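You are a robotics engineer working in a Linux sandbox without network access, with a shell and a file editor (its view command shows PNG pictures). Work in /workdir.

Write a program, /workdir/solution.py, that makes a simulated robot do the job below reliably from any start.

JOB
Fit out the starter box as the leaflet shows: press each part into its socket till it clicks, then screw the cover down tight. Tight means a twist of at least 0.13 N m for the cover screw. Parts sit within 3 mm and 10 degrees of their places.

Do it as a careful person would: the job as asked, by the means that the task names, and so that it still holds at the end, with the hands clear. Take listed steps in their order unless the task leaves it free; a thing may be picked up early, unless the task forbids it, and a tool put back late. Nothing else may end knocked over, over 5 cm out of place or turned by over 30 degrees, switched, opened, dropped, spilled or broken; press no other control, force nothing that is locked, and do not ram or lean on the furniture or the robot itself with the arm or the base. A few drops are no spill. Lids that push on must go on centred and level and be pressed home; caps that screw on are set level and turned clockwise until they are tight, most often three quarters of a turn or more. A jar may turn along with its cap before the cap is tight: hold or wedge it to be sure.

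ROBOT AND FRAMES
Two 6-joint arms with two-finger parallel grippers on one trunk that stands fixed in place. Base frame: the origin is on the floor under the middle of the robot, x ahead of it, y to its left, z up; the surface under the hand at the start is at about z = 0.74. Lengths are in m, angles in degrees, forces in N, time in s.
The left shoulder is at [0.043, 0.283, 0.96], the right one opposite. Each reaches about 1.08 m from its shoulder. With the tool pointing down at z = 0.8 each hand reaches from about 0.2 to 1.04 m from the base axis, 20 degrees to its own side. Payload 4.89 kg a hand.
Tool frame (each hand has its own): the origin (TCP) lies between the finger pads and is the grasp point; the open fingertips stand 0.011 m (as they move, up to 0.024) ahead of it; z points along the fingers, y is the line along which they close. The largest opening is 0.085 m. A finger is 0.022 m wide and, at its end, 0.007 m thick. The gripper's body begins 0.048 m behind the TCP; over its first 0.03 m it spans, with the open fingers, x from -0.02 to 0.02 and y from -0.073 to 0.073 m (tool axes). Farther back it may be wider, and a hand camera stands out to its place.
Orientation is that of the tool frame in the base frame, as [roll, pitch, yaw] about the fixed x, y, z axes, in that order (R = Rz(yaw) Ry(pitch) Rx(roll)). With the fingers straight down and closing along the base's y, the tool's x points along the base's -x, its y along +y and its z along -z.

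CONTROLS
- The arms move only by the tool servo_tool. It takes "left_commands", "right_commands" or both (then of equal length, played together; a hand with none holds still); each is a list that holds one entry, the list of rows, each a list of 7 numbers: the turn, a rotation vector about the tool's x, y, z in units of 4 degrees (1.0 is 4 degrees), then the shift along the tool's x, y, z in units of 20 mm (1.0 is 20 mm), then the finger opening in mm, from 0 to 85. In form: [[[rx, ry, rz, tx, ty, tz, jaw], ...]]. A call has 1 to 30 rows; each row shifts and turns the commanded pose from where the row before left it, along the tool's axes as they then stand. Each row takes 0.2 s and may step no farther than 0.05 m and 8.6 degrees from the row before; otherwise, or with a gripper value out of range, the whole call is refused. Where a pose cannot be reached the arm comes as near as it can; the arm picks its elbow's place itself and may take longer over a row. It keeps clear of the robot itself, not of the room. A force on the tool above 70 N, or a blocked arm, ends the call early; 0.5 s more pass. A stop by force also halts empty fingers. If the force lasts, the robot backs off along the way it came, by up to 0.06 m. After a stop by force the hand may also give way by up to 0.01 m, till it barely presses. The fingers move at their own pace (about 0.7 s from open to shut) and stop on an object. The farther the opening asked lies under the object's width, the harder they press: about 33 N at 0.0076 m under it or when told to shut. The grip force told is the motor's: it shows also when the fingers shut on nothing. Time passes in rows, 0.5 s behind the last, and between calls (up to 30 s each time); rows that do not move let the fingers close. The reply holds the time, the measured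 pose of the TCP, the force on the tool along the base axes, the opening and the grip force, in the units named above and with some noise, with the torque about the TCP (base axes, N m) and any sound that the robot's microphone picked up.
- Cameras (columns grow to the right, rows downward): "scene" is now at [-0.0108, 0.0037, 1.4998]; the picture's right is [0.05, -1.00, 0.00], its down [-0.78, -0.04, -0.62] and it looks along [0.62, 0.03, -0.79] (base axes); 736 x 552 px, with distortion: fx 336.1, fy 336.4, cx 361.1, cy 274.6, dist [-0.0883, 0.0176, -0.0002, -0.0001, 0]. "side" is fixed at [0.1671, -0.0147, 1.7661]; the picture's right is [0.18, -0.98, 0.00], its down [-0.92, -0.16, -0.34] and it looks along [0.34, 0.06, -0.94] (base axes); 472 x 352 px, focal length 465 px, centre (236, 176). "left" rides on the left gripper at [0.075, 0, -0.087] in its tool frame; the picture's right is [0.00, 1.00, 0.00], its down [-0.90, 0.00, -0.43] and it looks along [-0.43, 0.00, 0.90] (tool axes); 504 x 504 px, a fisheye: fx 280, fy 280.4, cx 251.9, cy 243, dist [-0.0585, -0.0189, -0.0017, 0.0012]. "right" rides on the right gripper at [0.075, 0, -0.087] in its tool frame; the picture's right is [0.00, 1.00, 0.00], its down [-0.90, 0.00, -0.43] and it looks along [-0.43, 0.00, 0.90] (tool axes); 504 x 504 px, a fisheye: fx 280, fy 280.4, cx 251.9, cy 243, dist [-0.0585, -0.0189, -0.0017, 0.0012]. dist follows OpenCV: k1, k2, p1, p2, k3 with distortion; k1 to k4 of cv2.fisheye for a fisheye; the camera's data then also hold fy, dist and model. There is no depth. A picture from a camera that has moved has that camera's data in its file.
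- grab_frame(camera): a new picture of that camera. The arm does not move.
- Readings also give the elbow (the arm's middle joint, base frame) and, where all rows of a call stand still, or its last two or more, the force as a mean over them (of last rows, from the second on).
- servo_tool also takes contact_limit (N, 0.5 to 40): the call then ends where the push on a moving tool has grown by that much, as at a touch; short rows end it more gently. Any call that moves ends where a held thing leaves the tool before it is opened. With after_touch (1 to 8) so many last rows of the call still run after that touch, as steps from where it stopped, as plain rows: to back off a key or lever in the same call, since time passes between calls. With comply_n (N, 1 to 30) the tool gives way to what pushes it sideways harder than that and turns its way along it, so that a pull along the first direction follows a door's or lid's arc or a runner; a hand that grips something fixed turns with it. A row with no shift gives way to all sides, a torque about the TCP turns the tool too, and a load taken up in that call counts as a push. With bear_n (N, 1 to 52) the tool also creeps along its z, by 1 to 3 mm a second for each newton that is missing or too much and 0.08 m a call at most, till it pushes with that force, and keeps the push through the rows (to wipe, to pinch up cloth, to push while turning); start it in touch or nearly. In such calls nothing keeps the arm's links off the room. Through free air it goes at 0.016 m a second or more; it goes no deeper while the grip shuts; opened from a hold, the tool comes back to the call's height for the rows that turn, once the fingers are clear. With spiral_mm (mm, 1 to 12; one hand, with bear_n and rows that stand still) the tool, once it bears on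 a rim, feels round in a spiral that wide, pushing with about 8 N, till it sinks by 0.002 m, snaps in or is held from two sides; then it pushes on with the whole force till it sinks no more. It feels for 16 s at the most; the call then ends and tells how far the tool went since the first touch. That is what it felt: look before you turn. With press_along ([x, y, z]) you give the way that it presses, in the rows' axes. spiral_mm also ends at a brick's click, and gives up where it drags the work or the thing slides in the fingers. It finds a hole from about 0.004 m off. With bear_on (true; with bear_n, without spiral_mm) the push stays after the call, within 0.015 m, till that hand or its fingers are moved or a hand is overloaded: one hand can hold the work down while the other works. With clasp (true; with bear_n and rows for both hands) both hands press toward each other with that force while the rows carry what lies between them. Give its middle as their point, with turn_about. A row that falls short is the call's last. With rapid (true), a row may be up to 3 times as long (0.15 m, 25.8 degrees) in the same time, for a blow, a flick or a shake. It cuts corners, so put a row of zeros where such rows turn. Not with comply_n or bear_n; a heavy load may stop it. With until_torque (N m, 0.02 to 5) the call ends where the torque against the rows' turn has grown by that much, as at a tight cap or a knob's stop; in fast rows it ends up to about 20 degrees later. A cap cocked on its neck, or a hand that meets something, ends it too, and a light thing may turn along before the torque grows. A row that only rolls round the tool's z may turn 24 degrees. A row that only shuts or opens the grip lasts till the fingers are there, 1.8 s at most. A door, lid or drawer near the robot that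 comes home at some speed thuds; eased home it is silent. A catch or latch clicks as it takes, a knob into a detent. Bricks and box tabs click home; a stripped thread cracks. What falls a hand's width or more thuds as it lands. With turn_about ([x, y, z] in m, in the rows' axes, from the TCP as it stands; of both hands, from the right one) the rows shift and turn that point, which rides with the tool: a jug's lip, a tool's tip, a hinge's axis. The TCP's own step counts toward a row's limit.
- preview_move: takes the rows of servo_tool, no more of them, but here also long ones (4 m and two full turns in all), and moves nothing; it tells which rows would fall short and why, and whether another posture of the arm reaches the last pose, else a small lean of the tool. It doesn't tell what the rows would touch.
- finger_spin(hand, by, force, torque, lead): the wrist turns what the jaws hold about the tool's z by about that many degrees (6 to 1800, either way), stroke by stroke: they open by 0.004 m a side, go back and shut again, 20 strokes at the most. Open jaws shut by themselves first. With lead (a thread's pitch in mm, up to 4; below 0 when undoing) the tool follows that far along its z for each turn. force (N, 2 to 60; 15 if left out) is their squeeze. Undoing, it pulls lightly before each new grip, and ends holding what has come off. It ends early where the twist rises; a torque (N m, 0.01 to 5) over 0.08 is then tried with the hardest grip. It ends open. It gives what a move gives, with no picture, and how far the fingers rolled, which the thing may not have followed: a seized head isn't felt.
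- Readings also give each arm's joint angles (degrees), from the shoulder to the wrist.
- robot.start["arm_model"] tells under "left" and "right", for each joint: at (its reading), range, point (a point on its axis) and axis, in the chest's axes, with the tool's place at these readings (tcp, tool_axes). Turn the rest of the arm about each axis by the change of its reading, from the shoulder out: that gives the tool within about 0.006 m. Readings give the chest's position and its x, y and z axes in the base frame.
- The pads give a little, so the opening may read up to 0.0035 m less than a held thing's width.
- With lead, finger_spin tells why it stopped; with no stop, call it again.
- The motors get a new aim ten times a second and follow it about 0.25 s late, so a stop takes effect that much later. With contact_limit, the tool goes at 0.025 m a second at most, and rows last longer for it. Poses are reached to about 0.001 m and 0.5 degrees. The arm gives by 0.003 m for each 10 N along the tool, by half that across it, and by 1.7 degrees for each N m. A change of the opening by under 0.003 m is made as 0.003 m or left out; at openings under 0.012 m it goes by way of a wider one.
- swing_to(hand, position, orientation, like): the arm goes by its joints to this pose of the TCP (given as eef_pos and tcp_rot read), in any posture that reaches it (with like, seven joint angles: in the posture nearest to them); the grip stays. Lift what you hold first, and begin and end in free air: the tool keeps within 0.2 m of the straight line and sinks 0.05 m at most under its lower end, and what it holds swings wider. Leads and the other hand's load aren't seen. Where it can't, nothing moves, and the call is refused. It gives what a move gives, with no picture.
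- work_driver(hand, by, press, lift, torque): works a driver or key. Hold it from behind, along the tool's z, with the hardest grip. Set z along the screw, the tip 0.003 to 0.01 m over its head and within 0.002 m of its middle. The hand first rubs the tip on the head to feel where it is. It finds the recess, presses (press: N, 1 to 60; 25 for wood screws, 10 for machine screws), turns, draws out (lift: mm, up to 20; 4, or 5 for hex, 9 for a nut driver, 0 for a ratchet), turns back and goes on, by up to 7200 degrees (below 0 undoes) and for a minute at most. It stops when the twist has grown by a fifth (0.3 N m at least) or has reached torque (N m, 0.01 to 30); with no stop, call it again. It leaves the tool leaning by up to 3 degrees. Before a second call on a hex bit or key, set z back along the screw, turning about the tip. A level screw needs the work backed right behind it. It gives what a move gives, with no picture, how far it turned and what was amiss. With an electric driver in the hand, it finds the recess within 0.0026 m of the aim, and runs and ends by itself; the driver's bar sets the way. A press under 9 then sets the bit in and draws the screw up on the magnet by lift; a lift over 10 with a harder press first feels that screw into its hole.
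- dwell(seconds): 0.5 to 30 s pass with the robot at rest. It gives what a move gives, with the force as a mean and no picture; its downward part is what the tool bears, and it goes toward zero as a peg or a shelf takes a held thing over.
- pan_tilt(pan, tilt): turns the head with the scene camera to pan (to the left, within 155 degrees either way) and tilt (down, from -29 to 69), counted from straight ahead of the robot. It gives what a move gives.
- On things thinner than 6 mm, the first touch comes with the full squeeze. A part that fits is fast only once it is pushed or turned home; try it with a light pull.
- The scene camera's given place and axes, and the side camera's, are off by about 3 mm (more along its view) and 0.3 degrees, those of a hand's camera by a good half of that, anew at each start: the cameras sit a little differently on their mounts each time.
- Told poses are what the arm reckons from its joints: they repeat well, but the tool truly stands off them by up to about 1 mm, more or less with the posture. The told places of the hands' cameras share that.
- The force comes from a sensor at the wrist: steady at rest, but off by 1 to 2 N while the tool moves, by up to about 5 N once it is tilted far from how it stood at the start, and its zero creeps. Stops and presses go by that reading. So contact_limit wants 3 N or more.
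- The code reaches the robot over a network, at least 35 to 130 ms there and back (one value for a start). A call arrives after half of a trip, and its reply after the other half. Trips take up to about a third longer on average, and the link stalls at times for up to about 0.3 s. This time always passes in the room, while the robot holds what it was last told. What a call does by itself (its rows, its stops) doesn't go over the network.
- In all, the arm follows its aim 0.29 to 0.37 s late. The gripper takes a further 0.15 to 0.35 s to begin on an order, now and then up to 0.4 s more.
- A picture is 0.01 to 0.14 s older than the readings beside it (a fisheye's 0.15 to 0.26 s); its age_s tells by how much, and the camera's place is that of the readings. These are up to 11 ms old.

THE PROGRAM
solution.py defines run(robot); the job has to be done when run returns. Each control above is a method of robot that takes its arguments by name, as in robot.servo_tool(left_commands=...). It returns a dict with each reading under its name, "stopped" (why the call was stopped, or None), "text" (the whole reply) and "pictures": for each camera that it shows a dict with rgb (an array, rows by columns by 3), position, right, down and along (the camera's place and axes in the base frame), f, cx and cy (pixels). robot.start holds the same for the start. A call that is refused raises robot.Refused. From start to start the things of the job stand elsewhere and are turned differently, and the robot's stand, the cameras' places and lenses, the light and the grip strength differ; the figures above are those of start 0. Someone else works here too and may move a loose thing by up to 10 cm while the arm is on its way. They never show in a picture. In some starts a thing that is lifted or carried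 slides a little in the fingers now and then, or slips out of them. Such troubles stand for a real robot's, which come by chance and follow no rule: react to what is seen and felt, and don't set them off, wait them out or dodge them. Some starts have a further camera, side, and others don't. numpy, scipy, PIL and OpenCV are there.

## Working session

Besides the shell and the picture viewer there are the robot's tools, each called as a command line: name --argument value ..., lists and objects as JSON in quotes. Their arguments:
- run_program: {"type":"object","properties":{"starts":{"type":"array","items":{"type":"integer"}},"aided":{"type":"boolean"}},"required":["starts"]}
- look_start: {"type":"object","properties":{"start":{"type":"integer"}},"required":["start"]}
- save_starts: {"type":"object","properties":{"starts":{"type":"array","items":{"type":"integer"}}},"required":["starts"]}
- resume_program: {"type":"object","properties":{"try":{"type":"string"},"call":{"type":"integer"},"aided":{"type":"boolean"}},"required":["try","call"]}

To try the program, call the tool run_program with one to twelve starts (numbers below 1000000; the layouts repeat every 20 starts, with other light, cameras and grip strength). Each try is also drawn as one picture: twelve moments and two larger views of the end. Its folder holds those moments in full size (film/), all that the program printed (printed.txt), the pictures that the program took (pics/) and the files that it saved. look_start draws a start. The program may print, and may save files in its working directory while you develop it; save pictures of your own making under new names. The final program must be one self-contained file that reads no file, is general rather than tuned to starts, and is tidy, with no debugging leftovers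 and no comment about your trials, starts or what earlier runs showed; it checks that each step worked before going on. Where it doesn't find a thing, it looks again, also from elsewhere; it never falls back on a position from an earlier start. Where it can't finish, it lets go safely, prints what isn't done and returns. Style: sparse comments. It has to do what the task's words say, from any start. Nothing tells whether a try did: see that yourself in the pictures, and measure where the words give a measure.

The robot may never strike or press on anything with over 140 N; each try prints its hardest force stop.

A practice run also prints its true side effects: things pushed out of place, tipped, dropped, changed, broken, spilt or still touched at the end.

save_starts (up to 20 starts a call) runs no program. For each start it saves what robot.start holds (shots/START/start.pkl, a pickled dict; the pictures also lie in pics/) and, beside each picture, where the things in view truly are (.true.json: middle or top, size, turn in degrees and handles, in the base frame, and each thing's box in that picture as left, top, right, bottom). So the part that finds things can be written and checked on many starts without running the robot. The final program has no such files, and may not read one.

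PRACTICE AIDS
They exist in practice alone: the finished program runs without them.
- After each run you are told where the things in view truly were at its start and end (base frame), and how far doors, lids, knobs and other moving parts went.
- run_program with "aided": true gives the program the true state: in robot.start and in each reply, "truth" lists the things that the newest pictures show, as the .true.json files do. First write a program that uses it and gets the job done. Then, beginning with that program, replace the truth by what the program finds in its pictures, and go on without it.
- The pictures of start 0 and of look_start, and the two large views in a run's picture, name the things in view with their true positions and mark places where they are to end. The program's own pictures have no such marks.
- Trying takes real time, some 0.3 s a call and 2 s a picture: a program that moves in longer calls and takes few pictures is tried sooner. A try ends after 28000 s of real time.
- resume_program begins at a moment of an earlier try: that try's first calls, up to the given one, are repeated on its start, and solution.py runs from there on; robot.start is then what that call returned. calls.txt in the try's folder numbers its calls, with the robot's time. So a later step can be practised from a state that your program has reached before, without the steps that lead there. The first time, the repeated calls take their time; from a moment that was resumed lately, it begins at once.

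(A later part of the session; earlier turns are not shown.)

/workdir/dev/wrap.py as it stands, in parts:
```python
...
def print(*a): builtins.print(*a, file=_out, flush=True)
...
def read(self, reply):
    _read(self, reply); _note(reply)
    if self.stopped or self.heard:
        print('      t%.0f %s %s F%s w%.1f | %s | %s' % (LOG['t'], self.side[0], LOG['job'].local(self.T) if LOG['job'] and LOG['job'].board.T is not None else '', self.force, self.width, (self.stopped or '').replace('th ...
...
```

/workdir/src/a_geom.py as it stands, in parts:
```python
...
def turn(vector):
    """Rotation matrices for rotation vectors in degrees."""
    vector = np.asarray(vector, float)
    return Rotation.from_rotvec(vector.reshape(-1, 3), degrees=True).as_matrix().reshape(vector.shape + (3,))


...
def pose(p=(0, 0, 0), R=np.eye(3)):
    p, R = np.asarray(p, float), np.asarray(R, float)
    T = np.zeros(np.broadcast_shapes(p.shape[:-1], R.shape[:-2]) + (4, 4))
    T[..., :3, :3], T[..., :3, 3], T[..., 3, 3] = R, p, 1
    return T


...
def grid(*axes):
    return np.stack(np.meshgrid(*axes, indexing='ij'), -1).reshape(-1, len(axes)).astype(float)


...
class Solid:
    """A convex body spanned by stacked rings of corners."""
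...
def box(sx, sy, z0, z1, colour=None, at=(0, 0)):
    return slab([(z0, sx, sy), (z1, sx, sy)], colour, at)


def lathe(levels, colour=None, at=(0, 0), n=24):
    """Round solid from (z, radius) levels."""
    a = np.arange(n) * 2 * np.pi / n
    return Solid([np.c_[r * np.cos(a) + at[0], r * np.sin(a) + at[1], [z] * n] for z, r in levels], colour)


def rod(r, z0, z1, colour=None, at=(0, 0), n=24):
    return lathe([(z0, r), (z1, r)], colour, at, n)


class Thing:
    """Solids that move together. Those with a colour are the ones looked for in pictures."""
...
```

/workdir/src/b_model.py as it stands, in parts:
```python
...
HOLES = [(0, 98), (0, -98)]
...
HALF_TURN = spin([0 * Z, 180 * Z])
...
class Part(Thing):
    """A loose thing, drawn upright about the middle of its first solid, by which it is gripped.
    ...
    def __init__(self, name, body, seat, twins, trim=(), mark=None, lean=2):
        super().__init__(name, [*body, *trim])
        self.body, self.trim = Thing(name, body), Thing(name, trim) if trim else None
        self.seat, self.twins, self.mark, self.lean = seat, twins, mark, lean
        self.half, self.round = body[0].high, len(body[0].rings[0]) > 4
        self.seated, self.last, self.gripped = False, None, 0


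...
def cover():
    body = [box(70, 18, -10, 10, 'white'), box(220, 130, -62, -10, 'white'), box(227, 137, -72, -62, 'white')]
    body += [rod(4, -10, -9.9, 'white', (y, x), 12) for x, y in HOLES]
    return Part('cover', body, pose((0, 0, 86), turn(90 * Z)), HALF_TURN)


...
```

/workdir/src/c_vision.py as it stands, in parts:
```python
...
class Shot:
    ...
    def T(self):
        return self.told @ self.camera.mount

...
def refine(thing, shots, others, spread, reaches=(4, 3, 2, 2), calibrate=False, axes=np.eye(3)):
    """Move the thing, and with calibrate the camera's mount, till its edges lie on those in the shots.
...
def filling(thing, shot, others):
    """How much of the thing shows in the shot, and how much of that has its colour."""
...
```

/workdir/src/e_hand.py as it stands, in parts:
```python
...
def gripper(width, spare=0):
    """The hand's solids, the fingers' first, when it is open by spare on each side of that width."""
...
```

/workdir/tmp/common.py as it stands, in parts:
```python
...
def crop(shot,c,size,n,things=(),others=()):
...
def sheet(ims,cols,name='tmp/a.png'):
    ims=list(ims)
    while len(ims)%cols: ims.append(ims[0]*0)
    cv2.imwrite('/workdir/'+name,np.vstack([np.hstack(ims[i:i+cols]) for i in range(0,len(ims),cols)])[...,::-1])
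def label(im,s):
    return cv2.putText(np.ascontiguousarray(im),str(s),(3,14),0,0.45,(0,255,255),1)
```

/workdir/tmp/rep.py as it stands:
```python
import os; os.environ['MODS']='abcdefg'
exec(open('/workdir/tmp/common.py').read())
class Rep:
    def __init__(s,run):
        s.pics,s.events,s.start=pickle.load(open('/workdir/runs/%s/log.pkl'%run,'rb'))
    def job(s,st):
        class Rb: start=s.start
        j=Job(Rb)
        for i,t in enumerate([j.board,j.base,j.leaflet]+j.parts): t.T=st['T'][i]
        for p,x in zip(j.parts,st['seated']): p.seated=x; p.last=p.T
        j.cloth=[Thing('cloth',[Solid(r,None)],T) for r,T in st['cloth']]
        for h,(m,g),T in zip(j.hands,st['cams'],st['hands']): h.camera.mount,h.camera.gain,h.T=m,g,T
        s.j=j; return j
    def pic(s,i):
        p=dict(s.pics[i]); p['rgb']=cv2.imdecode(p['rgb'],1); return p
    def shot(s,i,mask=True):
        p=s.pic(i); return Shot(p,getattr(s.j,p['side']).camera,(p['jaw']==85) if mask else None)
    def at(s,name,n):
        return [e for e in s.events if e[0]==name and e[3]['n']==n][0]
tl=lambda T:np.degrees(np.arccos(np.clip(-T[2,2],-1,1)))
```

```bash
cd /workdir && for k in 0 3; do echo == $k; head -n 42 runs/013_start$k/log.txt | cut -c1-180; done; grep -h "follow_base" runs/013_start*/log.txt | sed 's/.*err//' | tr '\n' ';'; grep -n "^[a-z]" runs/013_start*/log.txt | grep -v "made out" | cut -c1-120
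```

```text
== 0
  t24 #4 find_base [545.2  45.4 756.7] mount [ 1.3  0.6 -0.2] [array([545.,  45., 793.])] (6s)
  t46 #8 identify cover n4 True q0.00 ev0.00 [ 13.7 255.3  70.2] up[-0.  0.  1.] err[-0.1 -0.3 -2.1] tilt 0/0 (3s)
  t72 #12 find_base [544.1  45.7 757.1] mount [ 0.8 -0.9  2.2] [array([545.,  45., 793.])] (6s)
  t112 #20 survey lost [] cloth [array([  80.6, -528.8,  -17. ])] (40s)
  t169 #24 identify fuse n4 True q0.39 ev0.00 [  24.4 -262.2   10.8] up[-0.1  1.   0. ] err[-0.4  0.6 -0.2] tilt 90/0 (1s)
  t169 #24 choose w14 merit 8.5 tilt 0>11 up[-0.3  1.   0. ] hold[ 0.1 -1.5  0. ] room 2.4 2.7 (0s)
  t188 #25 pick_up w13.5 (0s)
  t195 #26 follow_base [0.2 0.3 0. ] | [-42.9  13.7 104.7] up[-0.3  1.  -0. ] err[-0.9  1.2 -0.2] tilt 90/13 (0s)
      t203 r [-39.5  58.1  44.8] F[-0.7  0.3  1.2] w13.5 | stopped in row 9 (right hand): TOUCH; the commanded pose now | 
  t203 #26 bring_in off [ 0.5 -0.1 -0.2] (0s)
      t223 r [-44.7  58.7  53. ] F[-0.8  0.4  0.5] w0.0 | stopped in row 8 (right hand): TOUCH; the commanded pose now | 
      t225 r [-43.8  59.2  52.8] F[-5.  -5.  27.9] w0.0 |  | snap
  t227 #26 install SEATED (0s)
  t262 #30 identify fuse n4 True q0.39 ev0.00 [  24.2 -316.4   10.7] up[0.1 1.  0. ] err[-0.4  0.4 -0.2] tilt 90/0 (1s)
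  t262 #30 choose w14 merit 8.4 tilt 0>6 up[0. 1. 0.] hold[-0.1 -1.5  0. ] room 2.2 3.1 (0s)
  t282 #31 pick_up w13.5 (0s)
      t283 r [  20.  -286.2  126.6] F[-1.   0.4  0.4] w0.0 | stopped in row 7 (right hand): the held thing left the tool; | 
fuse: it slipped out of the fingers
  t303 #35 identify fuse n4 True q0.52 ev0.00 [  22.8 -306.7   13.6] up[-0.2  1.  -0. ] err[-0.9  0.1 -0.3] tilt 90/0 (1s)
  t337 #39 identify fuse n4 True q0.43 ev0.00 [  22.7 -306.7   13.7] up[-0.  1. -0.] err[-1.   0.1 -0.2] tilt 90/0 (1s)
  t337 #39 choose w14 merit 7.8 tilt 0>3 up[ 0.  1. -0.] hold[ 0.1 -1.5  0. ] room 3.2 2.3 (0s)
  t356 #40 pick_up w13.5 (0s)
  t362 #41 follow_base [0.3 0.1 0. ] | [-16.2 103.2 104.8] up[-0.  1.  0.] err[-0.5 -0.2 -0.2] tilt 90/3 (0s)
      t372 r [-13.6  57.6  45.8] F[-0.6 -0.1  1.1] w13.5 | stopped in row 9 (right hand): TOUCH; the commanded pose now | 
  t372 #41 bring_in off [ 0.2 -0.2 -0.3] (0s)
      t385 r [-14.7  58.2  53.3] F[-1.   0.5  0.1] w0.0 | stopped in row 8 (right hand): TOUCH; the commanded pose now | 
      t387 r [-13.5  58.   52.5] F[-3.2 -5.1 28.7] w0.0 |  | snap
  t389 #41 install SEATED (0s)
  t410 #45 identify green jumper n4 True q0.67 ev1.16 [ -87.8 -251.     7. ] up[ 0.  1. -0.] err[-0.7  0.3  0. ] tilt 90/90 (1s)
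  t410 #45 choose w20 merit 17.6 tilt 30>60 up[0. 0. 1.] hold[0.  2.6 1.5] room 4.1 4.0 (0s)
  t425 #46 pick_up w20.1 (0s)
      t440 r [-174.7  -95.6    8.2] F[-2.3  0.6  3.4] w20.1 | stopped in row 6 (right hand): TOUCH; the commanded pose now | 
  t463 #50 identify green jumper n4 True q0.62 ev1.46 [-175.3 -120.    -4.9] up[-0. -0.  1.] err[-0.7 -0.   0.2] tilt 0/0 (1s)
  t463 #50 choose w14 merit 11.3 tilt 0>0 up[0. 0. 1.] hold[0.  0.  1.5] room 6.0 4.5 (0s)
  t490 #51 pick_up w13.9 (0s)
  t502 #52 follow_base [-0.   0.1  0. ] | [ 10.3 -45.4 104.4] up[-0.  0.  1.] err[0.5 1.3 0.5] tilt 0/1 (0s)
      t510 r [-34.6 -46.6  58.5] F[-0.2  1.3  0.1] w13.9 | stopped in row 5 (right hand): TOUCH; the commanded pose now | 
  t510 #52 bring_in off [-0.6 -0.7  7.9] (0s)
      t514 r [-33.5 -45.9  50.6] F[-1.9 -1.1  2.8] w13.9 | stopped in row 6 (right hand): it sank and bears again, or i | snap
  t516 #52 install SEATED (0s)
  t538 #56 identify yellow jumper n4 True q0.80 ev1.33 [-134.9 -246.7   -9.8] up[-0.  1. -0.] err[-0.8  0.5  0.3] tilt 90/90 (1s)
  t538 #56 choose w20 merit 17.4 tilt 30>60 up[0. 0. 1.] hold[0.  2.6 1.5] room 4.3 4.0 (0s)
== 3
  t25 #4 find_base [544.7 145.3 756. ] mount [-1.3 -0.8  0.7] [array([545., 145., 793.])] (6s)
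  t47 #8 identify cover n4 True q0.00 ev0.00 [ 24.2 245.1  70.4] up[0. 0. 1.] err[-0.3  0.3 -2.6] tilt 0/0 (3s)
  t79 #12 find_base [544.5 145.  757.2] mount [ 0.3  1.  -0.3] [array([545., 145., 793.])] (6s)
  t121 #20 survey lost [] cloth [array([  82.6, -518.7,  -17. ])] (27s)
  t152 #24 identify fuse n4 True q0.42 ev0.00 [  25.5 -261.9   11. ] up[-0.1  1.   0. ] err[-0.   0.   0.2] tilt 90/0 (1s)
  t152 #24 choose w14 merit 8.8 tilt 0>11 up[-0.3  1.   0. ] hold[ 0.1 -1.5  0. ] room 2.5 2.5 (0s)
  t172 #25 pick_up w13.3 (0s)
      t176 r [-33.3 -16.4 127.4] F[0.8 0.1 0.1] w0.0 | stopped in row 21 (right hand): the held thing left the tool | 
fuse: it slipped out of the fingers
  t194 #29 identify fuse n4 True q0.51 ev0.00 [-30.5 -43.7  27. ] up[ 0.  1. -0.] err[0.  0.3 0.2] tilt 90/2 (1s)
  t216 #33 identify fuse n4 True q0.44 ev0.00 [-30.4 -43.9  27.4] up[ 0.  1. -0.] err[0.2 0.1 0.6] tilt 90/2 (1s)
  t216 #33 choose w14 merit 9.0 tilt 0>15 up[-0.3  1.   0. ] hold[-0.  -1.5 -0. ] room 5.9 3.3 (0s)
  t240 #34 pick_up w13.7 (0s)
  t243 #35 follow_base [ 0. -0.  0.] | [-44.5 103.1 104.2] up[-0.3  1.  -0. ] err[0.1 0.1 0.4] tilt 90/17 (0s)
      t252 r [-38.1  57.7  45. ] F[1.3 0.3 1. ] w13.7 | stopped in row 8 (right hand): TOUCH; the commanded pose now | 
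  t252 #35 bring_in off [ 0.6 -0.6  0.7] (0s)
      t266 r [-44.3  58.5  53.4] F[-0.3 -0.3  1.2] w0.0 | stopped in row 8 (right hand): TOUCH; the commanded pose now | 
      t268 r [-44.   58.6  52.9] F[-2.9 -5.3 28.7] w0.0 |  | snap
  t270 #35 install SEATED (0s)
  t289 #39 identify fuse n4 True q0.42 ev0.00 [  25.3 -315.7   10.8] up[0. 1. 0.] err[-0.2  0.2 -0.1] tilt 90/0 (1s)
  t289 #39 choose w14 merit 8.1 tilt 0>1 up[0. 1. 0.] hold[0. 0. 0.] room 2.7 2.5 (0s)
  t309 #40 pick_up w13.7 (0s)
  t316 #41 follow_base [0.  0.2 0. ] | [-15.8  13.7 103.7] up[ 0.  1. -0.] err[-0.3  0.6 -0.2] tilt 90/2 (0s)
      t322 r [-14.5  57.7  46.1] F[0.5 0.1 0.9] w13.7 | stopped in row 8 (right hand): TOUCH; the commanded pose now | 
  t322 #41 bring_in off [ 0.4 -0.1 -0.2] (0s)
      t343 r [-14.6  58.6  53.3] F[ 0.3 -0.4  0.4] w0.0 | stopped in row 8 (right hand): TOUCH; the commanded pose now | 
      t345 r [-13.8  58.8  52.9] F[-2.6 -5.5 27.4] w0.0 |  | snap
  t347 #41 install SEATED (0s)
  t370 #45 identify green jumper n4 True q0.61 ev1.43 [-116.1 -358.9   -4.7] up[-0.  0.  1.] err[-0.6  0.1  0.4] tilt 0/0 (1s)
  t370 #45 choose w20 merit 11.2 tilt 0>0 up[0. 0. 1.] hold[0. 0. 0.] room 6.0 3.9 (0s)
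  t391 #46 pick_up w20.1 (0s)
  t397 #47 follow_base [-0.1  0.3  0. ] | [-33.1 -91.5 104.1] up[-0.  0.  1.] err[0.4 0.5 0.2] tilt 0/1 (0s)
      t406 r [-34.3 -45.1  55.5] F[0.6 0.  0.8] w20.1 | stopped in row 6 (right hand): TOUCH; the commanded pose now | 
  t406 #47 bring_in off [-0.2 -0.4  7.4] (0s)
      t409 r [-33.4 -44.5  48.5] F[-0.3  0.   2.6] w20.1 | stopped in row 6 (right hand): it sank and bears again, or i | snap
  t412 #47 install SEATED (0s)
  t438 #51 identify yellow jumper n4 True q0.75 ev1.02 [-111.6 -260.1   -9.9] up[ 0.  1. -0.] err[-0.2 -0.1  0.3] tilt 90/90 (1s)
  t438 #51 choose w20 merit 10.7 tilt 0>0 up[0. 1. 0.] hold[ 0. -3.  9.] room 4.1 4.0 (0s)
  t461 #52 pick_up w20.1 (0s)
      t472 r [-174.5 -109.5   12.7] F[ 0.6 -0.1  1.6] w20.1 | stopped in row 6 (right hand): TOUCH; the commanded pose now | 
  t494 #56 identify yellow jumper n4 True q0.89 ev1.33 [-174.8 -119.8   -9.9] up[-0. -1. -0.] err[-0.3  0.2  0.3] tilt 90/90 (1s)
  t494 #56 choose w20 merit 17.5 tilt 30>60 up[0. 0. 1.] hold[ 0.  -2.6  1.5] room 4.2 4.0 (0s)
[-0.9  1.2 -0.2] tilt 90/13 (0s);[-0.5 -0.2 -0.2] tilt 90/3 (0s);[0.5 1.3 0.5] tilt 0/1 (0s);[-0.4  0.3  1.4] tilt 0/0 (0s);[-0.6  0.8  0.5] tilt 0/0 (0s);[-1.8  1.2 -0.1] tilt 0/0 (0s);[-0.5  0.7 -0.7] tilt 0/1 (0s);[0.1 1.  0.1] tilt 0/4 (0s);[-0.2  1.  -0.6] tilt 0/4 (0s);[-0.9  0.3 -1.3] tilt 0/0 (0s);[-0.5  0.6 -1.1] tilt 0/0 (0s);[-0.1  0.5 -0.3] tilt 0/0 (0s);[ 0.   0.4 -1.8] tilt 0/0 (0s);[ 0.   0.9 -0.9] tilt 0/1 (0s);[ 0.  -0.2 -0.1] tilt 90/17 (0s);[ 0.   0.6 -0.6] tilt 90/11 (0s);[-0.3  0.2 -0.1] tilt 90/13 (0s);[ 0.5 -0.2  0. ] tilt 0/1 (0s);[ 0.6  0.4 -0. ] tilt 0/1 (0s);[ 0.5  0.3 -0.4] tilt 0/0 (0s);[ 0.3 -0.6  0.1] tilt 0/0 (0s);[ 1.1 -0.3 -1. ] tilt 0/0 (0s);[ 0.4  0.  -1.9] tilt 0/0 (0s);[-0.2  0.2 -1.6] tilt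 0/0 (0s);[ 0.4 -0.  -0.2] tilt 0/0 (0s);[ 0.1  0.8 -2.3] tilt 0/1 (0s);[ 0.6  0.2 -0. ] tilt 0/0 (0s);[-0.   0.3 -0.8] tilt 90/9 (0s);[-0.3 -0.2  0.2] tilt 90/11 (0s);[-0.  -0.5 -0.3] tilt 0/1 (0s);[-0.5 -0.5  0.7] tilt 0/1 (0s);[ 0.4  0.3 -0. ] tilt 0/0 (0s);[ 0.1 -0.1  0.3] tilt 0/1 (0s);[ 0.3  0.5 -0.7] tilt 0/0 (0s);[ 0.8 -0.4 -1.4] tilt 0/1 (0s);[ 0.8 -0.4 -1.1] tilt 0/0 (0s);[-0.2 -0.5  7.5] tilt 0/0 (0s);[-0.2  0.4 -1. ] tilt 0/0 (0s);[0.1 0.1 0.4] tilt 90/17 (0s);[-0.3  0.6 -0.2] tilt 90/2 (0s);[0.4 0.5 0.2] tilt 0/1 (0s);[-0.1 -0.5  0.5] tilt 0/0 (0s);[ 0.3 -0.2  0.2] tilt 0/0 (0s);[-0.3  0.   0.7] tilt 0/1 (0s);[ 0.4 -0.2 -0.7] tilt 0/0 (0s);[ 0.1  1.2 -0.6] tilt 0/4 (0s);[ 0.3  0.8 -0.2] tilt 0/3 (0s);[ 0.6 -0.  -0.7] tilt 0/0 (0s);[-0.3  0.3 -0.5] tilt 0/0 (0s);[0.1 0.4 0.8] tilt 0/0 (0s);[-0.2  0.3 -2.2] tilt 0/1 (0s);[-0.1 -5.7  2.5] tilt 1/25 (0s);runs/013_start0/log.txt:18:fuse: it slipped out of the fingers
runs/013_start0/log.txt:159:cover: it has been moved
runs/013_start0/log.txt:162:cover: it has been moved
runs/013_start0/log.txt:165:cover: it has been moved
runs/013_start0/log.txt:168:cover: it has been moved
runs/013_start0/log.txt:171:cover: it has been moved
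runs/013_start0/log.txt:174:cover: it has been moved
runs/013_start0/log.txt:177:cover: it has been moved
runs/013_start0/log.txt:180:cover: it has been moved
runs/013_start1/log.txt:105:capacitor: it has been moved
runs/013_start1/log.txt:116:relay: the arm fell short
runs/013_start2/log.txt:159:screw: it slipped out of the fingers
runs/013_start3/log.txt:9:fuse: it slipped out of the fingers
runs/013_start3/log.txt:171:screw: it slipped out of the fingers
```

```bash
cd /workdir && python - <<'EOF'
import re
s=open('src/a_geom.py').read()
s=s.replace('''def lathe(levels''','''def cushion(sx, sy, sz, r, colour):
    """Box about the origin with its edges rounded to radius r."""
    a = np.radians(grid(np.arange(0, 360, 90), [0, 45, 90]).sum(1))
    corners = np.repeat([[1, 1], [-1, 1], [-1, -1], [1, -1]], 3, 0) * (sx / 2 - r, sy / 2 - r)
    return Solid([np.c_[corners + r * np.cos(b) * np.c_[np.cos(a), np.sin(a)], [np.sign(b) * (sz / 2 - r) + r * np.sin(b)] * 12]
                  for b in np.radians([-80, -45, -0.01, 0.01, 45, 80])], colour)


def lathe(levels''')
open('src/a_geom.py','w').write(s)
s=open('src/b_model.py').read()
s=s.replace("len(body[0].rings[0]) > 4","len(body[0].rings[0]) > 12")
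s=s.replace('''    body = [box(70, 18, -10, 10, 'white'), box(220, 130, -62, -10, 'white'), box(227, 137, -72, -62, 'white')]
    body += [rod(4, -10, -9.9, 'white', (y, x), 12) for x, y in HOLES]
    return Part('cover', body, pose((0, 0, 86), turn(90 * Z)), HALF_TURN)
''','''    hood = [box(220, 130, -62, -10, 'white'), box(227, 137, -72, -62, 'white')]
    return Part('cover', [cushion(70, 18, 20, 2.5, 'white')], pose((0, 0, 86), turn(90 * Z)), HALF_TURN, hood)
''')
open('src/b_model.py','w').write(s)
EOF
cat > tmp/t14.py <<'EOF'
exec(open('/workdir/tmp/rep.py').read())
ims=[]
for k in (2,0):
    r=Rep('013_start%d'%k)
    for e in r.events:
        if e[0]=='follow_base':
            j=r.job(e[3]); i=e[3]['n']-1; p=r.pics[i]
            part=[x for x in j.parts if x.name==p['held'] and np.abs(x.T-p['tool']@inv(p['hold'])).max()<0.5][0]
            s=r.shot(i,False); w=round(2*abs(part.solids[0].corners@p['hold'][:3,1]).max())
            g=Thing('g',gripper(w)[:7],p['tool'])
            if len(ims)<18: ims.append(label(crop(s,part.T[:3,3],90,250,[part],[g]),'%d %s'%(i,part.name)))
sheet(ims,6)
EOF
python tmp/t14.py
```

```text
(no output)
```

View /workdir/tmp/a.png

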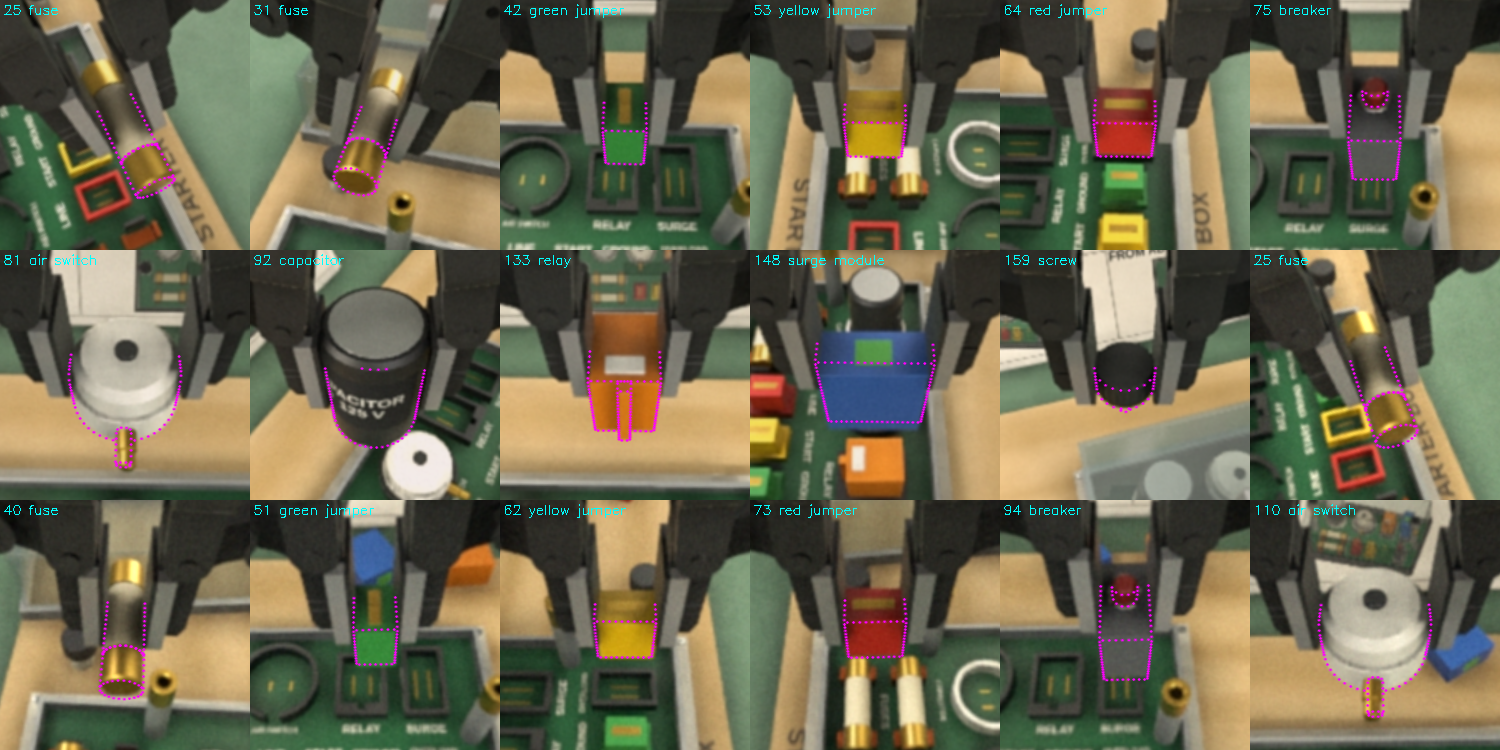

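```bash
cd /workdir && cat > tmp/t14.py <<'EOF'
exec(open('/workdir/tmp/rep.py').read())
ims=[]
for k in range(4):
    r=Rep('013_start%d'%k)
    for e in r.events:
        if e[0]=='follow_base':
            j=r.job(e[3]); i=e[3]['n']-1; p=r.pics[i]
            part=[x for x in j.parts if x.name==p['held'] and np.abs(x.T-p['tool']@inv(p['hold'])).max()<0.5][0]
            s=r.shot(i,False); w=round(2*abs(part.solids[0].corners@p['hold'][:3,1]).max())
            g=Thing('g',gripper(w,0.5)[:4],p['tool']); T0=part.T; R=p['tool'][:3,:3]
            res=[]
            for d in grid([0,-4,4],[0],[0,3,6,9,12]):
                part.T=pose(R@d)@T0
                sh=refine(part,[s],[g],[0.7,0.5,1.5,1,2,1],(3,2,2),axes=R)
                res.append((sh,R.T@(part.T-T0)[:3,3],R.T@Rotation.from_matrix(part.T[:3,:3]@T0[:3,:3].T).as_rotvec(degrees=True),filling(part,s,[g])[1]))
            b=max(res,key=lambda x:x[0])
            print(k,i,'%-14s'%part.name,'%.2f'%res[0][0],res[0][1].round(1),res[0][2].round(1),'%.2f'%res[0][3],'| %.2f'%b[0],b[1].round(1),b[2].round(1),'%.2f'%b[3], '***' if b[0]>res[0][0]+0.08 else '')
EOF
python tmp/t14.py
```

```text
0 25 fuse           0.43 [ 0.1 -0.4 -0.4] [-0.  -0.1  0.4] 0.45 | 0.52 [-3.7 -0.6  4.7] [ 0.  -3.3 -0.2] 0.48 ***
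0 40 fuse           0.54 [-0.6  0.2 -0. ] [ 0.  -0.6  0.1] 0.46 | 0.54 [-0.6  0.2 -0. ] [ 0.  -0.6  0.1] 0.46 
0 51 green jumper   0.63 [ 0.1 -0.2  1.4] [-0.4  0.9  0.2] 0.63 | 0.64 [-0.4 -0.2  2.2] [-0.4  1.   0.2] 0.62 
0 62 yellow jumper  0.70 [-0.2 -0.6  1.2] [-0.1 -0.  -0.1] 0.76 | 0.72 [-0.6 -0.6  1.9] [-0.2  0.2 -0.2] 0.76 
0 73 red jumper     0.63 [-0.6  0.5  0.3] [ 0.2  0.7 -0.1] 0.88 | 0.66 [-3.   0.3  3.9] [0.1 1.5 0.2] 0.86 
0 94 breaker        0.56 [-0.4  0.  -0.9] [-0.  -1.7 -0.2] 0.81 | 0.56 [-0.4  0.  -0.9] [-0.  -1.7 -0.2] 0.81 
0 110 air switch     0.52 [ 0.2  0.1 -0.4] [ 0.  -1.   0.9] 0.84 | 0.52 [ 0.2  0.1 -0.4] [ 0.  -1.   0.9] 0.84 
0 116 air switch     0.51 [ 0.1  0.1 -0.2] [-0.2  0.7  0.2] 0.84 | 0.51 [ 0.1  0.1 -0.2] [-0.2  0.7  0.2] 0.84 
0 122 air switch     0.45 [-0.  -0.5  0. ] [ 0.3 -0.9 -0.3] 0.84 | 0.45 [-0.  -0.5  0. ] [ 0.3 -0.9 -0.3] 0.84 
0 133 capacitor      0.67 [-0.6  0.1 -0.2] [-0.  -1.   0.1] 0.62 | 0.67 [-0.6  0.1 -0.2] [-0.  -1.   0.1] 0.62 
0 144 relay          0.74 [-0.7 -0.2  1.5] [-0.   0.  -0.2] 0.93 | 0.75 [-0.8 -0.2  1.7] [-0.1 -0.3 -0.2] 0.93 
0 160 surge module   0.63 [-0.8  0.5  0.9] [-0.1  0.9  0.2] 0.94 | 0.63 [-0.8  0.5  0.9] [-0.1  0.9  0.2] 0.94 
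0 211 screw          0.52 [-0.3  0.5 -0.4] [-0.3 -0.5 -0. ] 0.63 | 0.54 [-0.9  0.4  0.9] [-0.1 -1.4 -0. ] 0.63 
0 217 screw          0.55 [-0.4 -0.2  0.8] [ 0. -0.  0.] 0.81 | 0.60 [-0.8 -0.3  1.6] [-0.  -0.6 -0. ] 0.80 
1 25 fuse           0.46 [-0.6  0.3  0.1] [-0.  -0.8  0.4] 0.48 | 0.52 [-3.5  0.3  4.1] [-0.  -3.2 -0.2] 0.50 
1 31 fuse           0.54 [ 0.1 -0.3  0.4] [-0.  -0.6  0.5] 0.42 | 0.57 [-3.6 -0.3  5.1] [-0.  -3.9  0.2] 0.45 
1 37 fuse           0.46 [-0.3 -0.2  0.8] [ 0.  -1.4  0.9] 0.47 | 0.46 [-0.3 -0.2  0.8] [ 0.  -1.4  0.9] 0.47 
1 60 green jumper   0.64 [-0.3 -0.1  1.2] [-0.5  0.7  0.2] 0.71 | 0.67 [-0.7 -0.1  1.9] [-0.4  0.9  0.2] 0.71 
1 76 yellow jumper  0.75 [-0.5 -0.4  0.4] [ 0.4  0.1 -0.4] 0.52 | 0.75 [-2.8 -0.5  4.1] [-0.2  1.  -0.1] 0.49 
1 86 red jumper     0.69 [-0.5 -0.2  1.3] [0.1 0.7 0.1] 0.59 | 0.74 [-3.2 -0.4  5.8] [ 0.   2.  -0.2] 0.57 
1 97 breaker        0.57 [-0.4  0.3  0.9] [0.4 0.4 0.3] 0.82 | 0.58 [-0.6  0.3  1.3] [0.4 0.2 0.3] 0.82 
1 103 air switch     0.58 [0.3 0.4 0.5] [-0.2 -0.4  0.3] 0.71 | 0.58 [0.3 0.4 0.5] [-0.2 -0.4  0.3] 0.71 
1 119 capacitor      0.65 [ 0.4 -0.2 -0.1] [-0.1 -0.7  0. ] 0.59 | 0.65 [ 0.4 -0.2 -0.1] [-0.1 -0.7  0. ] 0.59 
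1 134 relay          0.78 [-1.   0.5  0.4] [ 0.6 -0.2 -0.1] 0.86 | 0.78 [-1.   0.5  0.4] [ 0.6 -0.2 -0.1] 0.86 
1 150 surge module   0.84 [-0.4 -0.3  1.5] [-0.2 -0.  -0. ] 0.92 | 0.84 [-0.5 -0.3  1.7] [-0.2  0.   0. ] 0.92 
1 161 screw          0.60 [-0.1  0.5  0.7] [ 0.2 -0.5  0. ] 0.79 | 0.65 [-0.5  0.4  1.3] [ 0.2 -1.5  0. ] 0.81 
1 167 screw          0.42 [ 0.1 -0.   0.7] [ 0.2 -0.6  0. ] 0.76 | 0.42 [ 0.1 -0.   0.7] [ 0.2 -0.6  0. ] 0.76 
2 25 fuse           0.54 [-0.4 -0.5  0.2] [ 0.  -1.2 -0.2] 0.42 | 0.54 [-0.4 -0.5  0.2] [ 0.  -1.2 -0.2] 0.42 
2 31 fuse           0.53 [-0.3  0.4  1.4] [-0.1 -1.  -0.2] 0.45 | 0.61 [-3.2  0.4  5.2] [-0.  -3.3 -0.2] 0.45 
2 42 green jumper   0.65 [-0.5 -0.1  0.9] [-0.5  0.5  0.3] 0.72 | 0.65 [-0.5 -0.1  0.9] [-0.5  0.5  0.3] 0.72 
2 53 yellow jumper  0.71 [-0.8  0.1  1.7] [-0.2  0.  -0. ] 0.85 | 0.79 [-3.   0.1  5.1] [ 0.2  0.8 -0.2] 0.82 ***
2 64 red jumper     0.71 [-0.9  0.   0.8] [-0.1  1.5  0.1] 0.86 | 0.80 [-2.9  0.1  3.9] [0.1 2.2 0.1] 0.85 ***
2 75 breaker        0.53 [-0.5 -0.   0.8] [ 0.  -0.1 -0. ] 0.81 | 0.56 [-0.6 -0.1  1. ] [-0.  -1.3  0.1] 0.81 
2 81 air switch     0.44 [ 0.  -0.5 -0.1] [-0.2 -1.  -0.2] 0.82 | 0.44 [ 0.  -0.5 -0.1] [-0.2 -1.  -0.2] 0.82 
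2 92 capacitor      0.70 [ 0. -0.  0.] [-0.2 -0.5 -0. ] 0.66 | 0.70 [ 0. -0.  0.] [-0.2 -0.5 -0. ] 0.66 
2 133 relay          0.79 [-0.4  0.   0.6] [-0.1 -0.4 -0.5] 0.90 | 0.79 [-0.4  0.   0.6] [-0.1 -0.4 -0.5] 0.90 
2 148 surge module   0.30 [0.4 0.1 0.4] [-1.3 -0.2  0. ] 0.83 | 0.67 [-0.5  0.5  8.3] [ 0.1  1.2 -0.2] 0.94 ***
2 159 screw          0.66 [-0.7  0.1  0.5] [ 0.  -0.5  0. ] 0.79 | 0.70 [-1.   0.1  1.2] [ 0.  -0.6  0. ] 0.79 
3 34 fuse           0.43 [-0.4  0.6  0.9] [-0.  -0.1  0.3] 0.47 | 0.56 [-3.1  0.8  4.8] [-0.  -2.6  0.4] 0.48 ***
3 40 fuse           0.59 [-0.4 -0.3 -0.5] [-0.   0.3  0.2] 0.41 | 0.61 [-3.8 -0.3  4.2] [ 0.  -2.7  0.1] 0.43 
3 46 green jumper   0.61 [-0.9 -0.1 -0.1] [ 0.6 -0.9 -0.2] 0.78 | 0.78 [-3.5 -0.4  3.8] [-0.1  0.1 -0.1] 0.76 ***
3 62 yellow jumper  0.75 [-0.8 -0.4  0.7] [ 0.2  0.9 -0.2] 0.44 | 0.77 [-2.7 -0.4  3.8] [-0.1  1.7 -0.3] 0.43 
3 73 red jumper     0.66 [-0.4  0.4  0.7] [ 0.1 -0.7  0.1] 0.75 | 0.72 [-1.   0.4  1.5] [ 0.3 -0.5 -0. ] 0.74 
3 84 breaker        0.62 [-0.4 -0.2  0.6] [0.1 0.5 0.2] 0.83 | 0.62 [-0.4 -0.2  0.6] [0.1 0.5 0.2] 0.83 
3 98 air switch     0.63 [-0.3  0.2 -0.2] [ 0.2  0.3 -0. ] 0.80 | 0.63 [-0.3  0.2 -0.2] [ 0.2  0.3 -0. ] 0.80 
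3 104 air switch     0.44 [-0.2 -0.1  0.4] [ 0.  -0.4 -0.1] 0.74 | 0.44 [-0.2 -0.1  0.4] [ 0.  -0.4 -0.1] 0.74 
3 110 air switch     0.50 [ 0.  -0.5 -0.4] [ 0.5 -0.4  0.2] 0.74 | 0.50 [ 0.  -0.5 -0.4] [ 0.5 -0.4  0.2] 0.74 
3 121 capacitor      0.64 [-0.8  0.5 -0.5] [ 0.2 -1.5  0. ] 0.64 | 0.64 [-0.8  0.5 -0.5] [ 0.2 -1.5  0. ] 0.64 
3 137 relay          0.78 [-1.  -0.1  1.2] [ 0.1 -0.4  0.1] 0.82 | 0.78 [-1.  -0.1  1.2] [ 0.1 -0.4  0.1] 0.82 
3 148 surge module   0.84 [-1.1 -0.6  1.5] [-0.   1.1  0.2] 0.94 | 0.84 [-1.1 -0.6  1.5] [-0.   1.1  0.2] 0.94 
3 159 screw          0.59 [-0.1 -0.1 -0.4] [-0.  -1.2  0.1] 0.82 | 0.59 [-0.1 -0.1 -0.4] [-0.  -1.2  0.1] 0.82 
3 165 screw          0.40 [-0.7 -0.  -1. ] [ 0.2 -0.8 -0. ] 0.66 | 0.42 [-3.6 -0.   3.5] [ 0.1 -0.4  0.1] 0.67 
```

```bash
cd /workdir && grep -n "NOT SEATED" runs/013_start*/log.txt; grep -B9 -A1 "air switch" runs/013_start3/log.txt | awk '/#9[0-9]|#10[0-9]|#11[01]|  t[0-9]+ [rl] /' | cut -c1-170 | head -50; sed -n 14,36p runs/013_start1/log.txt | cut -c1-170
```

```text
runs/013_start0/log.txt:100:  t1185 #111 install NOT SEATED (0s)
runs/013_start0/log.txt:108:  t1243 #117 install NOT SEATED (0s)
runs/013_start1/log.txt:13:  t223 #26 install NOT SEATED (0s)
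runs/013_start2/log.txt:154:  t1922 #160 install NOT SEATED (0s)
runs/013_start3/log.txt:86:  t971 #99 install NOT SEATED (0s)
runs/013_start3/log.txt:94:  t1033 #105 install NOT SEATED (0s)
runs/013_start3/log.txt:157:  t1885 #160 install NOT SEATED (0s)
runs/013_start3/log.txt:166:  t1969 #166 install NOT SEATED (0s)
      t768 r [-174.8  -98.1   10.2] F[-0.3  2.9 -0.4] w30.0 | stopped in row 6 (right hand): TOUCH; the commanded pose now | 
      t824 r [-32.5 -77.3  67.5] F[ 0.5 -0.5  0.5] w16.0 | stopped in row 4 (right hand): TOUCH; the commanded pose now | 
      t829 r [-32.5 -76.8  58.8] F[-1.3 -0.4  3. ] w16.0 | stopped in row 6 (right hand): it sank and bears again, or i | snap
  t876 #93 identify air switch n4 True q0.63 ev1.21 [  89.5 -224.1   13.1] up[-0.  0.  1.] err[-0.4  0.8 -0.7] tilt 0/0 (5s)
  t913 #97 identify air switch n4 True q0.58 ev1.19 [  89.7 -224.3   13.8] up[0. 0. 1.] err[-0.1  0.6 -0. ] tilt 0/0 (2s)
  t913 #97 choose w40 merit 8.0 tilt 0>0 up[0. 0. 1.] hold[ 0.   0.  -1.5] room 6.0 2.4 (0s)
  t933 #98 pick_up w39.9 (0s)
  t952 #99 follow_base [-0.8 -0.   0. ] | [-14.   10.8 107.1] up[-0. -0.  1.] err[ 0.4 -0.2 -0.7] tilt 0/0 (0s)
      t961 r [29.3  9.7 55.7] F[ 0.7 -0.5  0. ] w39.9 | stopped in row 4 (right hand): TOUCH; the commanded pose now | 
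  t961 #99 bring_in off [ 0.1 -0.2  9.5] (0s)
      t964 r [30.4  9.6 47.1] F[-0.5 -0.5  2.8] w39.9 | stopped in row 6 (right hand): it sank and bears again, or i | 
  t971 #99 install NOT SEATED (0s)
  t989 #103 identify air switch n4 True q0.45 ev0.93 [30.5  9.5 27.2] up[-0.  0.  1.] err[ 0.  -0.1 -0.6] tilt 0/5 (2s)
  t989 #103 choose w40 merit 8.1 tilt 0>0 up[0. 0. 1.] hold[ 0.   0.  -1.5] room 3.7 2.4 (0s)
  t1010 #104 pick_up w39.1 (0s)
  t1012 #105 follow_base [-0.3 -0.4  0. ] | [ 68.6 -12.8 107.2] up[-0.  0.  1.] err[ 0.1  1.2 -0.6] tilt 0/4 (0s)
      t1022 r [29.3 10.4 55.1] F[ 1.1 -0.1  0.9] w39.1 | stopped in row 6 (right hand): TOUCH; the commanded pose now | 
  t1022 #105 bring_in off [0.4 0.4 8.7] (0s)
      t1026 r [30.4 10.  48.8] F[ 0.6 -0.7  1.9] w39.1 | stopped in row 6 (right hand): it sank and bears again, or i | 
  t1033 #105 install NOT SEATED (0s)
  t1052 #109 identify air switch n4 True q0.47 ev0.94 [30.7  9.8 27.5] up[-0.1  0.   1. ] err[ 0.2  0.5 -0.9] tilt 5/6 (2s)
  t1052 #109 choose w40 merit 7.9 tilt 5>0 up[0. 0. 1.] hold[ 0.   0.  -1.5] room 2.6 2.4 (0s)
  t244 #30 identify fuse n4 True q0.34 ev0.00 [-44.2  57.6  23. ] up[0.1 1.  0. ] err[ 0.  -0.2 -0.2] tilt 90/17 (1s)
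  t244 #30 choose w14 merit 8.0 tilt 0>7 up[0.3 1.  0. ] hold[-0.4 -3.   0. ] room 1.4 1.3 (0s)
      t262 r [-44.   58.1  80.4] F[-0.6  0.5 -0.2] w14.0 |  | pop
  t262 #31 pick_up w14.0 (0s)
  t264 #32 follow_base [-0.3 -0.1  0. ] | [-45.2  13.4 104.7] up[0.3 1.  0. ] err[ 0.   0.6 -0.6] tilt 90/11 (0s)
      t271 r [-46.9  58.4  43.4] F[ 0.2 -0.2  1.2] w14.0 | stopped in row 8 (right hand): TOUCH; the commanded pose now | 
  t271 #32 bring_in off [ 0.6  0.2 -0.3] (0s)
      t292 r [-45.2  57.8  54.2] F[-0.5  0.2  0.6] w0.0 | stopped in row 8 (right hand): TOUCH; the commanded pose now | 
      t294 r [-44.7  58.2  53.7] F[-5.  -5.3 27.9] w0.0 |  | snap
  t297 #32 install SEATED (0s)
  t333 #36 identify fuse n4 True q0.41 ev0.00 [  24.6 -316.4   10.9] up[-0.  1. -0.] err[ 0.  -0.2 -0.4] tilt 90/0 (1s)
  t333 #36 choose w14 merit 7.7 tilt 0>14 up[-0.3  1.   0. ] hold[ 0.1 -4.5  0. ] room 2.5 1.5 (0s)
  t349 #37 pick_up w13.7 (0s)
  t356 #38 follow_base [-0.5  0.2  0. ] | [-16.5  13.  104.2] up[-0.3  1.  -0. ] err[-0.3  0.2 -0.1] tilt 90/13 (0s)
      t366 r [-10.8  58.3  42.2] F[-0.9  0.8  1.4] w13.7 | stopped in row 8 (right hand): TOUCH; the commanded pose now | 
  t366 #38 bring_in off [ 0.1 -0.  -0.3] (0s)
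      t388 r [-16.1  58.7  54.4] F[-0.8  0.2  1.3] w0.0 | stopped in row 8 (right hand): TOUCH; the commanded pose now | 
      t390 r [-15.8  58.8  53.7] F[-6.7 -2.9 27.2] w0.0 |  | snap
  t393 #38 install SEATED (0s)
  t413 #42 identify green jumper n4 False q0.00 ev0.00 none (1s)
  t427 #45 identify green jumper n3 True q0.61 ev0.00 [-174.9 -157.1   -8. ] up[-1.  0.  0.] err[-0.5  0.  -1.2] tilt 90/90 (0s)
  t447 #49 identify green jumper n4 True q0.72 ev1.30 [-174.6 -157.3   -7. ] up[1. 0. 0.] err[-0.3 -0.2 -0.3] tilt 90/90 (1s)
  t447 #49 choose w14 merit 12.7 tilt 0>0 up[1. 0. 0.] hold[-6.  0. -0.] room 4.0 4.0 (0s)
```

```bash
cd /workdir && awk '/#10[0-9] |#11[0-9] |#12[0-3] /{f=1} /#12[4-9] /{f=0} f' runs/013_start0/log.txt | cut -c1-170; grep -n "spiral" runs/013_start0/calls.txt | tail -n 9 | cut -c1-600
```

```text
  t1037 #100 pick_up w39.3 (0s)
      t1048 r [-174.5  -96.4   16.8] F[-1.9  0.5  3.2] w39.3 | stopped in row 6 (right hand): TOUCH; the commanded pose now | 
  t1068 #104 identify air switch n4 True q0.59 ev1.30 [-182.9 -119.7    3. ] up[0.9 0.5 0. ] err[ 1.6  1.2 -1.2] tilt 90/90 (2s)
  t1068 #104 choose w40 merit 15.8 tilt 61>30 up[0. 0. 1.] hold[ 1.1  0.3 -4.1] room 4.2 4.4 (1s)
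  t1096 #105 pick_up w39.9 (0s)
      t1107 r [-174.3 -107.9   13.1] F[-0.9  0.5  1.8] w39.9 | stopped in row 6 (right hand): TOUCH; the commanded pose now | 
  t1135 #109 identify air switch n4 True q0.68 ev1.18 [-174.8 -120.9   -3.2] up[ 0. -0.  1.] err[-0.1  0.5 -1.1] tilt 0/0 (2s)
  t1135 #109 choose w40 merit 8.1 tilt 0>0 up[0. 0. 1.] hold[ 0.   0.  -1.5] room 6.0 2.4 (0s)
  t1160 #110 pick_up w39.9 (0s)
  t1165 #111 follow_base [-0.4 -0.2  0. ] | [ 75.5   8.7 108.3] up[0. 0. 1.] err[-0.5  0.7 -0.7] tilt 0/1 (0s)
      t1174 r [30.1  9.9 54.7] F[-0.3  0.   0.5] w39.9 | stopped in row 6 (right hand): TOUCH; the commanded pose now | 
  t1174 #111 bring_in off [0.4 0.  8.2] (0s)
      t1178 r [30.6  9.8 47.1] F[-0.8  0.2  1.4] w39.9 | stopped in row 6 (right hand): it sank and bears again, or i | 
  t1185 #111 install NOT SEATED (0s)
  t1205 #115 identify air switch n4 True q0.48 ev0.71 [31.   9.7 27.2] up[-0.1  0.   1. ] err[0.1 1.1 0.1] tilt 9/4 (2s)
  t1205 #115 choose w40 merit 6.8 tilt 9>0 up[0. 0. 1.] hold[ 0.  0. -3.] room 1.0 1.0 (0s)
  t1223 #116 pick_up w39.9 (0s)
  t1225 #117 follow_base [-0.3 -0.5  0. ] | [-13.8  20.4 107. ] up[-0. -0.  1.] err[0.1 1.  0.1] tilt 0/4 (0s)
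      t1233 r [29.5 10.3 56.5] F[-1.5  3.7  0.3] w39.9 | stopped in row 5 (right hand): TOUCH; the commanded pose now | 
  t1233 #117 bring_in off [ 0.1  0.7 10.5] (0s)
      t1236 r [30.8 10.  47.5] F[-1.1  1.5  1.8] w39.6 | stopped in row 6 (right hand): it sank and bears again, or i | 
  t1243 #117 install NOT SEATED (0s)
  t1260 #121 identify air switch n4 True q0.51 ev0.93 [30.8  9.8 27.7] up[-0.1  0.   1. ] err[-1.1  0.2 -0.6] tilt 6/6 (2s)
  t1260 #121 choose w40 merit 8.1 tilt 6>0 up[0. 0. 1.] hold[ 0.   0.  -1.5] room 2.7 2.4 (0s)
  t1281 #122 pick_up w38.0 (0s)
  t1283 #123 follow_base [-0.5 -0.9  0. ] | [ 73.7  -2.  107.3] up[-0.  0.  1.] err[-0.2  1.  -0.6] tilt 0/4 (0s)
      t1292 r [30.   9.8 56.3] F[-0.2  1.3  0.5] w38.0 | stopped in row 6 (right hand): TOUCH; the commanded pose now | 
  t1292 #123 bring_in off [0.6 0.6 8.1] (0s)
      t1295 r [30.2  9.9 48.6] F[-1.   1.6  1.9] w38.0 | stopped in row 6 (right hand): it sank and bears again, or i | snap
  t1297 #123 install SEATED (0s)
```

```bash
cd /workdir && sed -n 5,14p runs/013_start1/log.txt | cut -c1-170; cat > tmp/t15.py <<'EOF'
exec(open('/workdir/tmp/rep.py').read())
ims=[]
for k,ns in ((3,(103,109)),(0,(115,))):
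    r=Rep('013_start%d'%k)
    for n in ns:
        e=r.at('identify',n); j=r.job(e[3]); part=j.parts[6]
        print(k,n,[t for t in r.pics[n-1]['truth'] if t['name']=='air switch'], np.degrees(np.arctan2(part.T[1,0],part.T[0,0])), part.T[:3,2])
        for i in range(n-4,n): ims.append(crop(r.shot(i),part.T[:3,3],80,370))
sheet(ims,4)
for k in range(4):
    r=Rep('013_start%d'%k)
    print(k,[[ (t['centre'],t['size'],t['yaw'],t['tilt']) for t in r.pics[e[3]['n']-1]['truth'] if t['name']=='air switch'] for e in r.events if e[0]=='follow_base' and r.pics[e[3]['n']-1]['held'] in('air switch','capacitor','relay')])
EOF
python tmp/t15.py
```

```text
  t160 #24 identify fuse n4 True q0.38 ev0.00 [  24.6 -262.2   10.6] up[-0.  1. -0.] err[-0.   0.1 -0.7] tilt 90/0 (1s)
  t160 #24 choose w14 merit 8.5 tilt 0>17 up[ 0.3  1.  -0. ] hold[ 0.1 -3.   0. ] room 2.5 2.7 (0s)
  t181 #25 pick_up w13.7 (0s)
  t188 #26 follow_base [-0.3 -0.   0. ] | [-44.1 102.6 103.1] up[ 0.3  1.  -0. ] err[ 0.  -0.2 -0.1] tilt 90/17 (0s)
      t197 r [-39.5  58.1  48.2] F[-1.3  0.8 -0.4] w13.7 | stopped in row 6 (right hand): TOUCH; the commanded pose now | 
  t197 #26 bring_in off [-0.5 -0.5  5.2] (0s)
      t204 r [-38.2  57.5  42.6] F[-1.1  1.3  1.1] w13.7 | stopped in row 6 (right hand): it sank and bears again, or i | snap
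      t218 r [-45.3  58.5  54.5] F[-0.7  0.2  1.1] w0.0 | stopped in row 8 (right hand): TOUCH; the commanded pose now | 
  t223 #26 install NOT SEATED (0s)
  t244 #30 identify fuse n4 True q0.34 ev0.00 [-44.2  57.6  23. ] up[0.1 1.  0. ] err[ 0.  -0.2 -0.2] tilt 90/17 (1s)
3 103 [{'name': 'air switch', 'centre': [0.569, 0.155, 0.785], 'size': [0.04, 0.053, 0.029], 'yaw': -92.0, 'tilt': 5, 'foot_top_z': [0.769, 0.802]}] -4.737584711509574 [ 0. -0.  1.]
3 109 [{'name': 'air switch', 'centre': [0.569, 0.154, 0.786], 'size': [0.04, 0.053, 0.029], 'yaw': -88.0, 'tilt': 6, 'foot_top_z': [0.768, 0.804]}] 2.486491558430054 [ 0.08 -0.01  1.  ]
0 115 [{'name': 'air switch', 'centre': [0.569, 0.055, 0.785], 'size': [0.04, 0.053, 0.029], 'yaw': -92.0, 'tilt': 4, 'foot_top_z': [0.769, 0.802]}] -5.794339804759958 [ 0.14 -0.05  0.99]
0 [[([0.614, 0.054, 0.866], [0.04, 0.053, 0.029], -92.0, 1)], [([0.524, 0.065, 0.864], [0.04, 0.053, 0.029], -86.0, 4)], [([0.612, 0.043, 0.865], [0.04, 0.053, 0.029], -91.0, 4)], [([0.568, 0.054, 0.784], [0.04, 0.053, 0.029], -91.0, 3)], [([0.568, 0.054, 0.784], [0.04, 0.053, 0.029], -91.0, 3)]]
1 [[([0.6, 0.023, 0.865], [0.04, 0.053, 0.029], -90.0, 0)], [([0.568, 0.055, 0.783], [0.04, 0.053, 0.029], -90.0, 0)], [([0.568, 0.055, 0.783], [0.04, 0.053, 0.029], -90.0, 0)]]
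2 [[([0.663, 0.005, 0.864], [0.04, 0.053, 0.029], -88.0, 0)], [([0.62, 0.006, 0.783], [0.04, 0.053, 0.029], -88.0, 0)], [([0.62, 0.006, 0.784], [0.04, 0.053, 0.029], -88.0, 0)]]
3 [[([0.524, 0.156, 0.865], [0.04, 0.053, 0.029], -92.0, 0)], [([0.607, 0.131, 0.865], [0.04, 0.053, 0.029], -87.0, 4)], [([0.607, 0.131, 0.865], [0.04, 0.053, 0.029], -91.0, 3)], [([0.568, 0.154, 0.784], [0.04, 0.053, 0.029], -91.0, 1)], [([0.568, 0.154, 0.784], [0.04, 0.053, 0.029], -91.0, 1)]]
```

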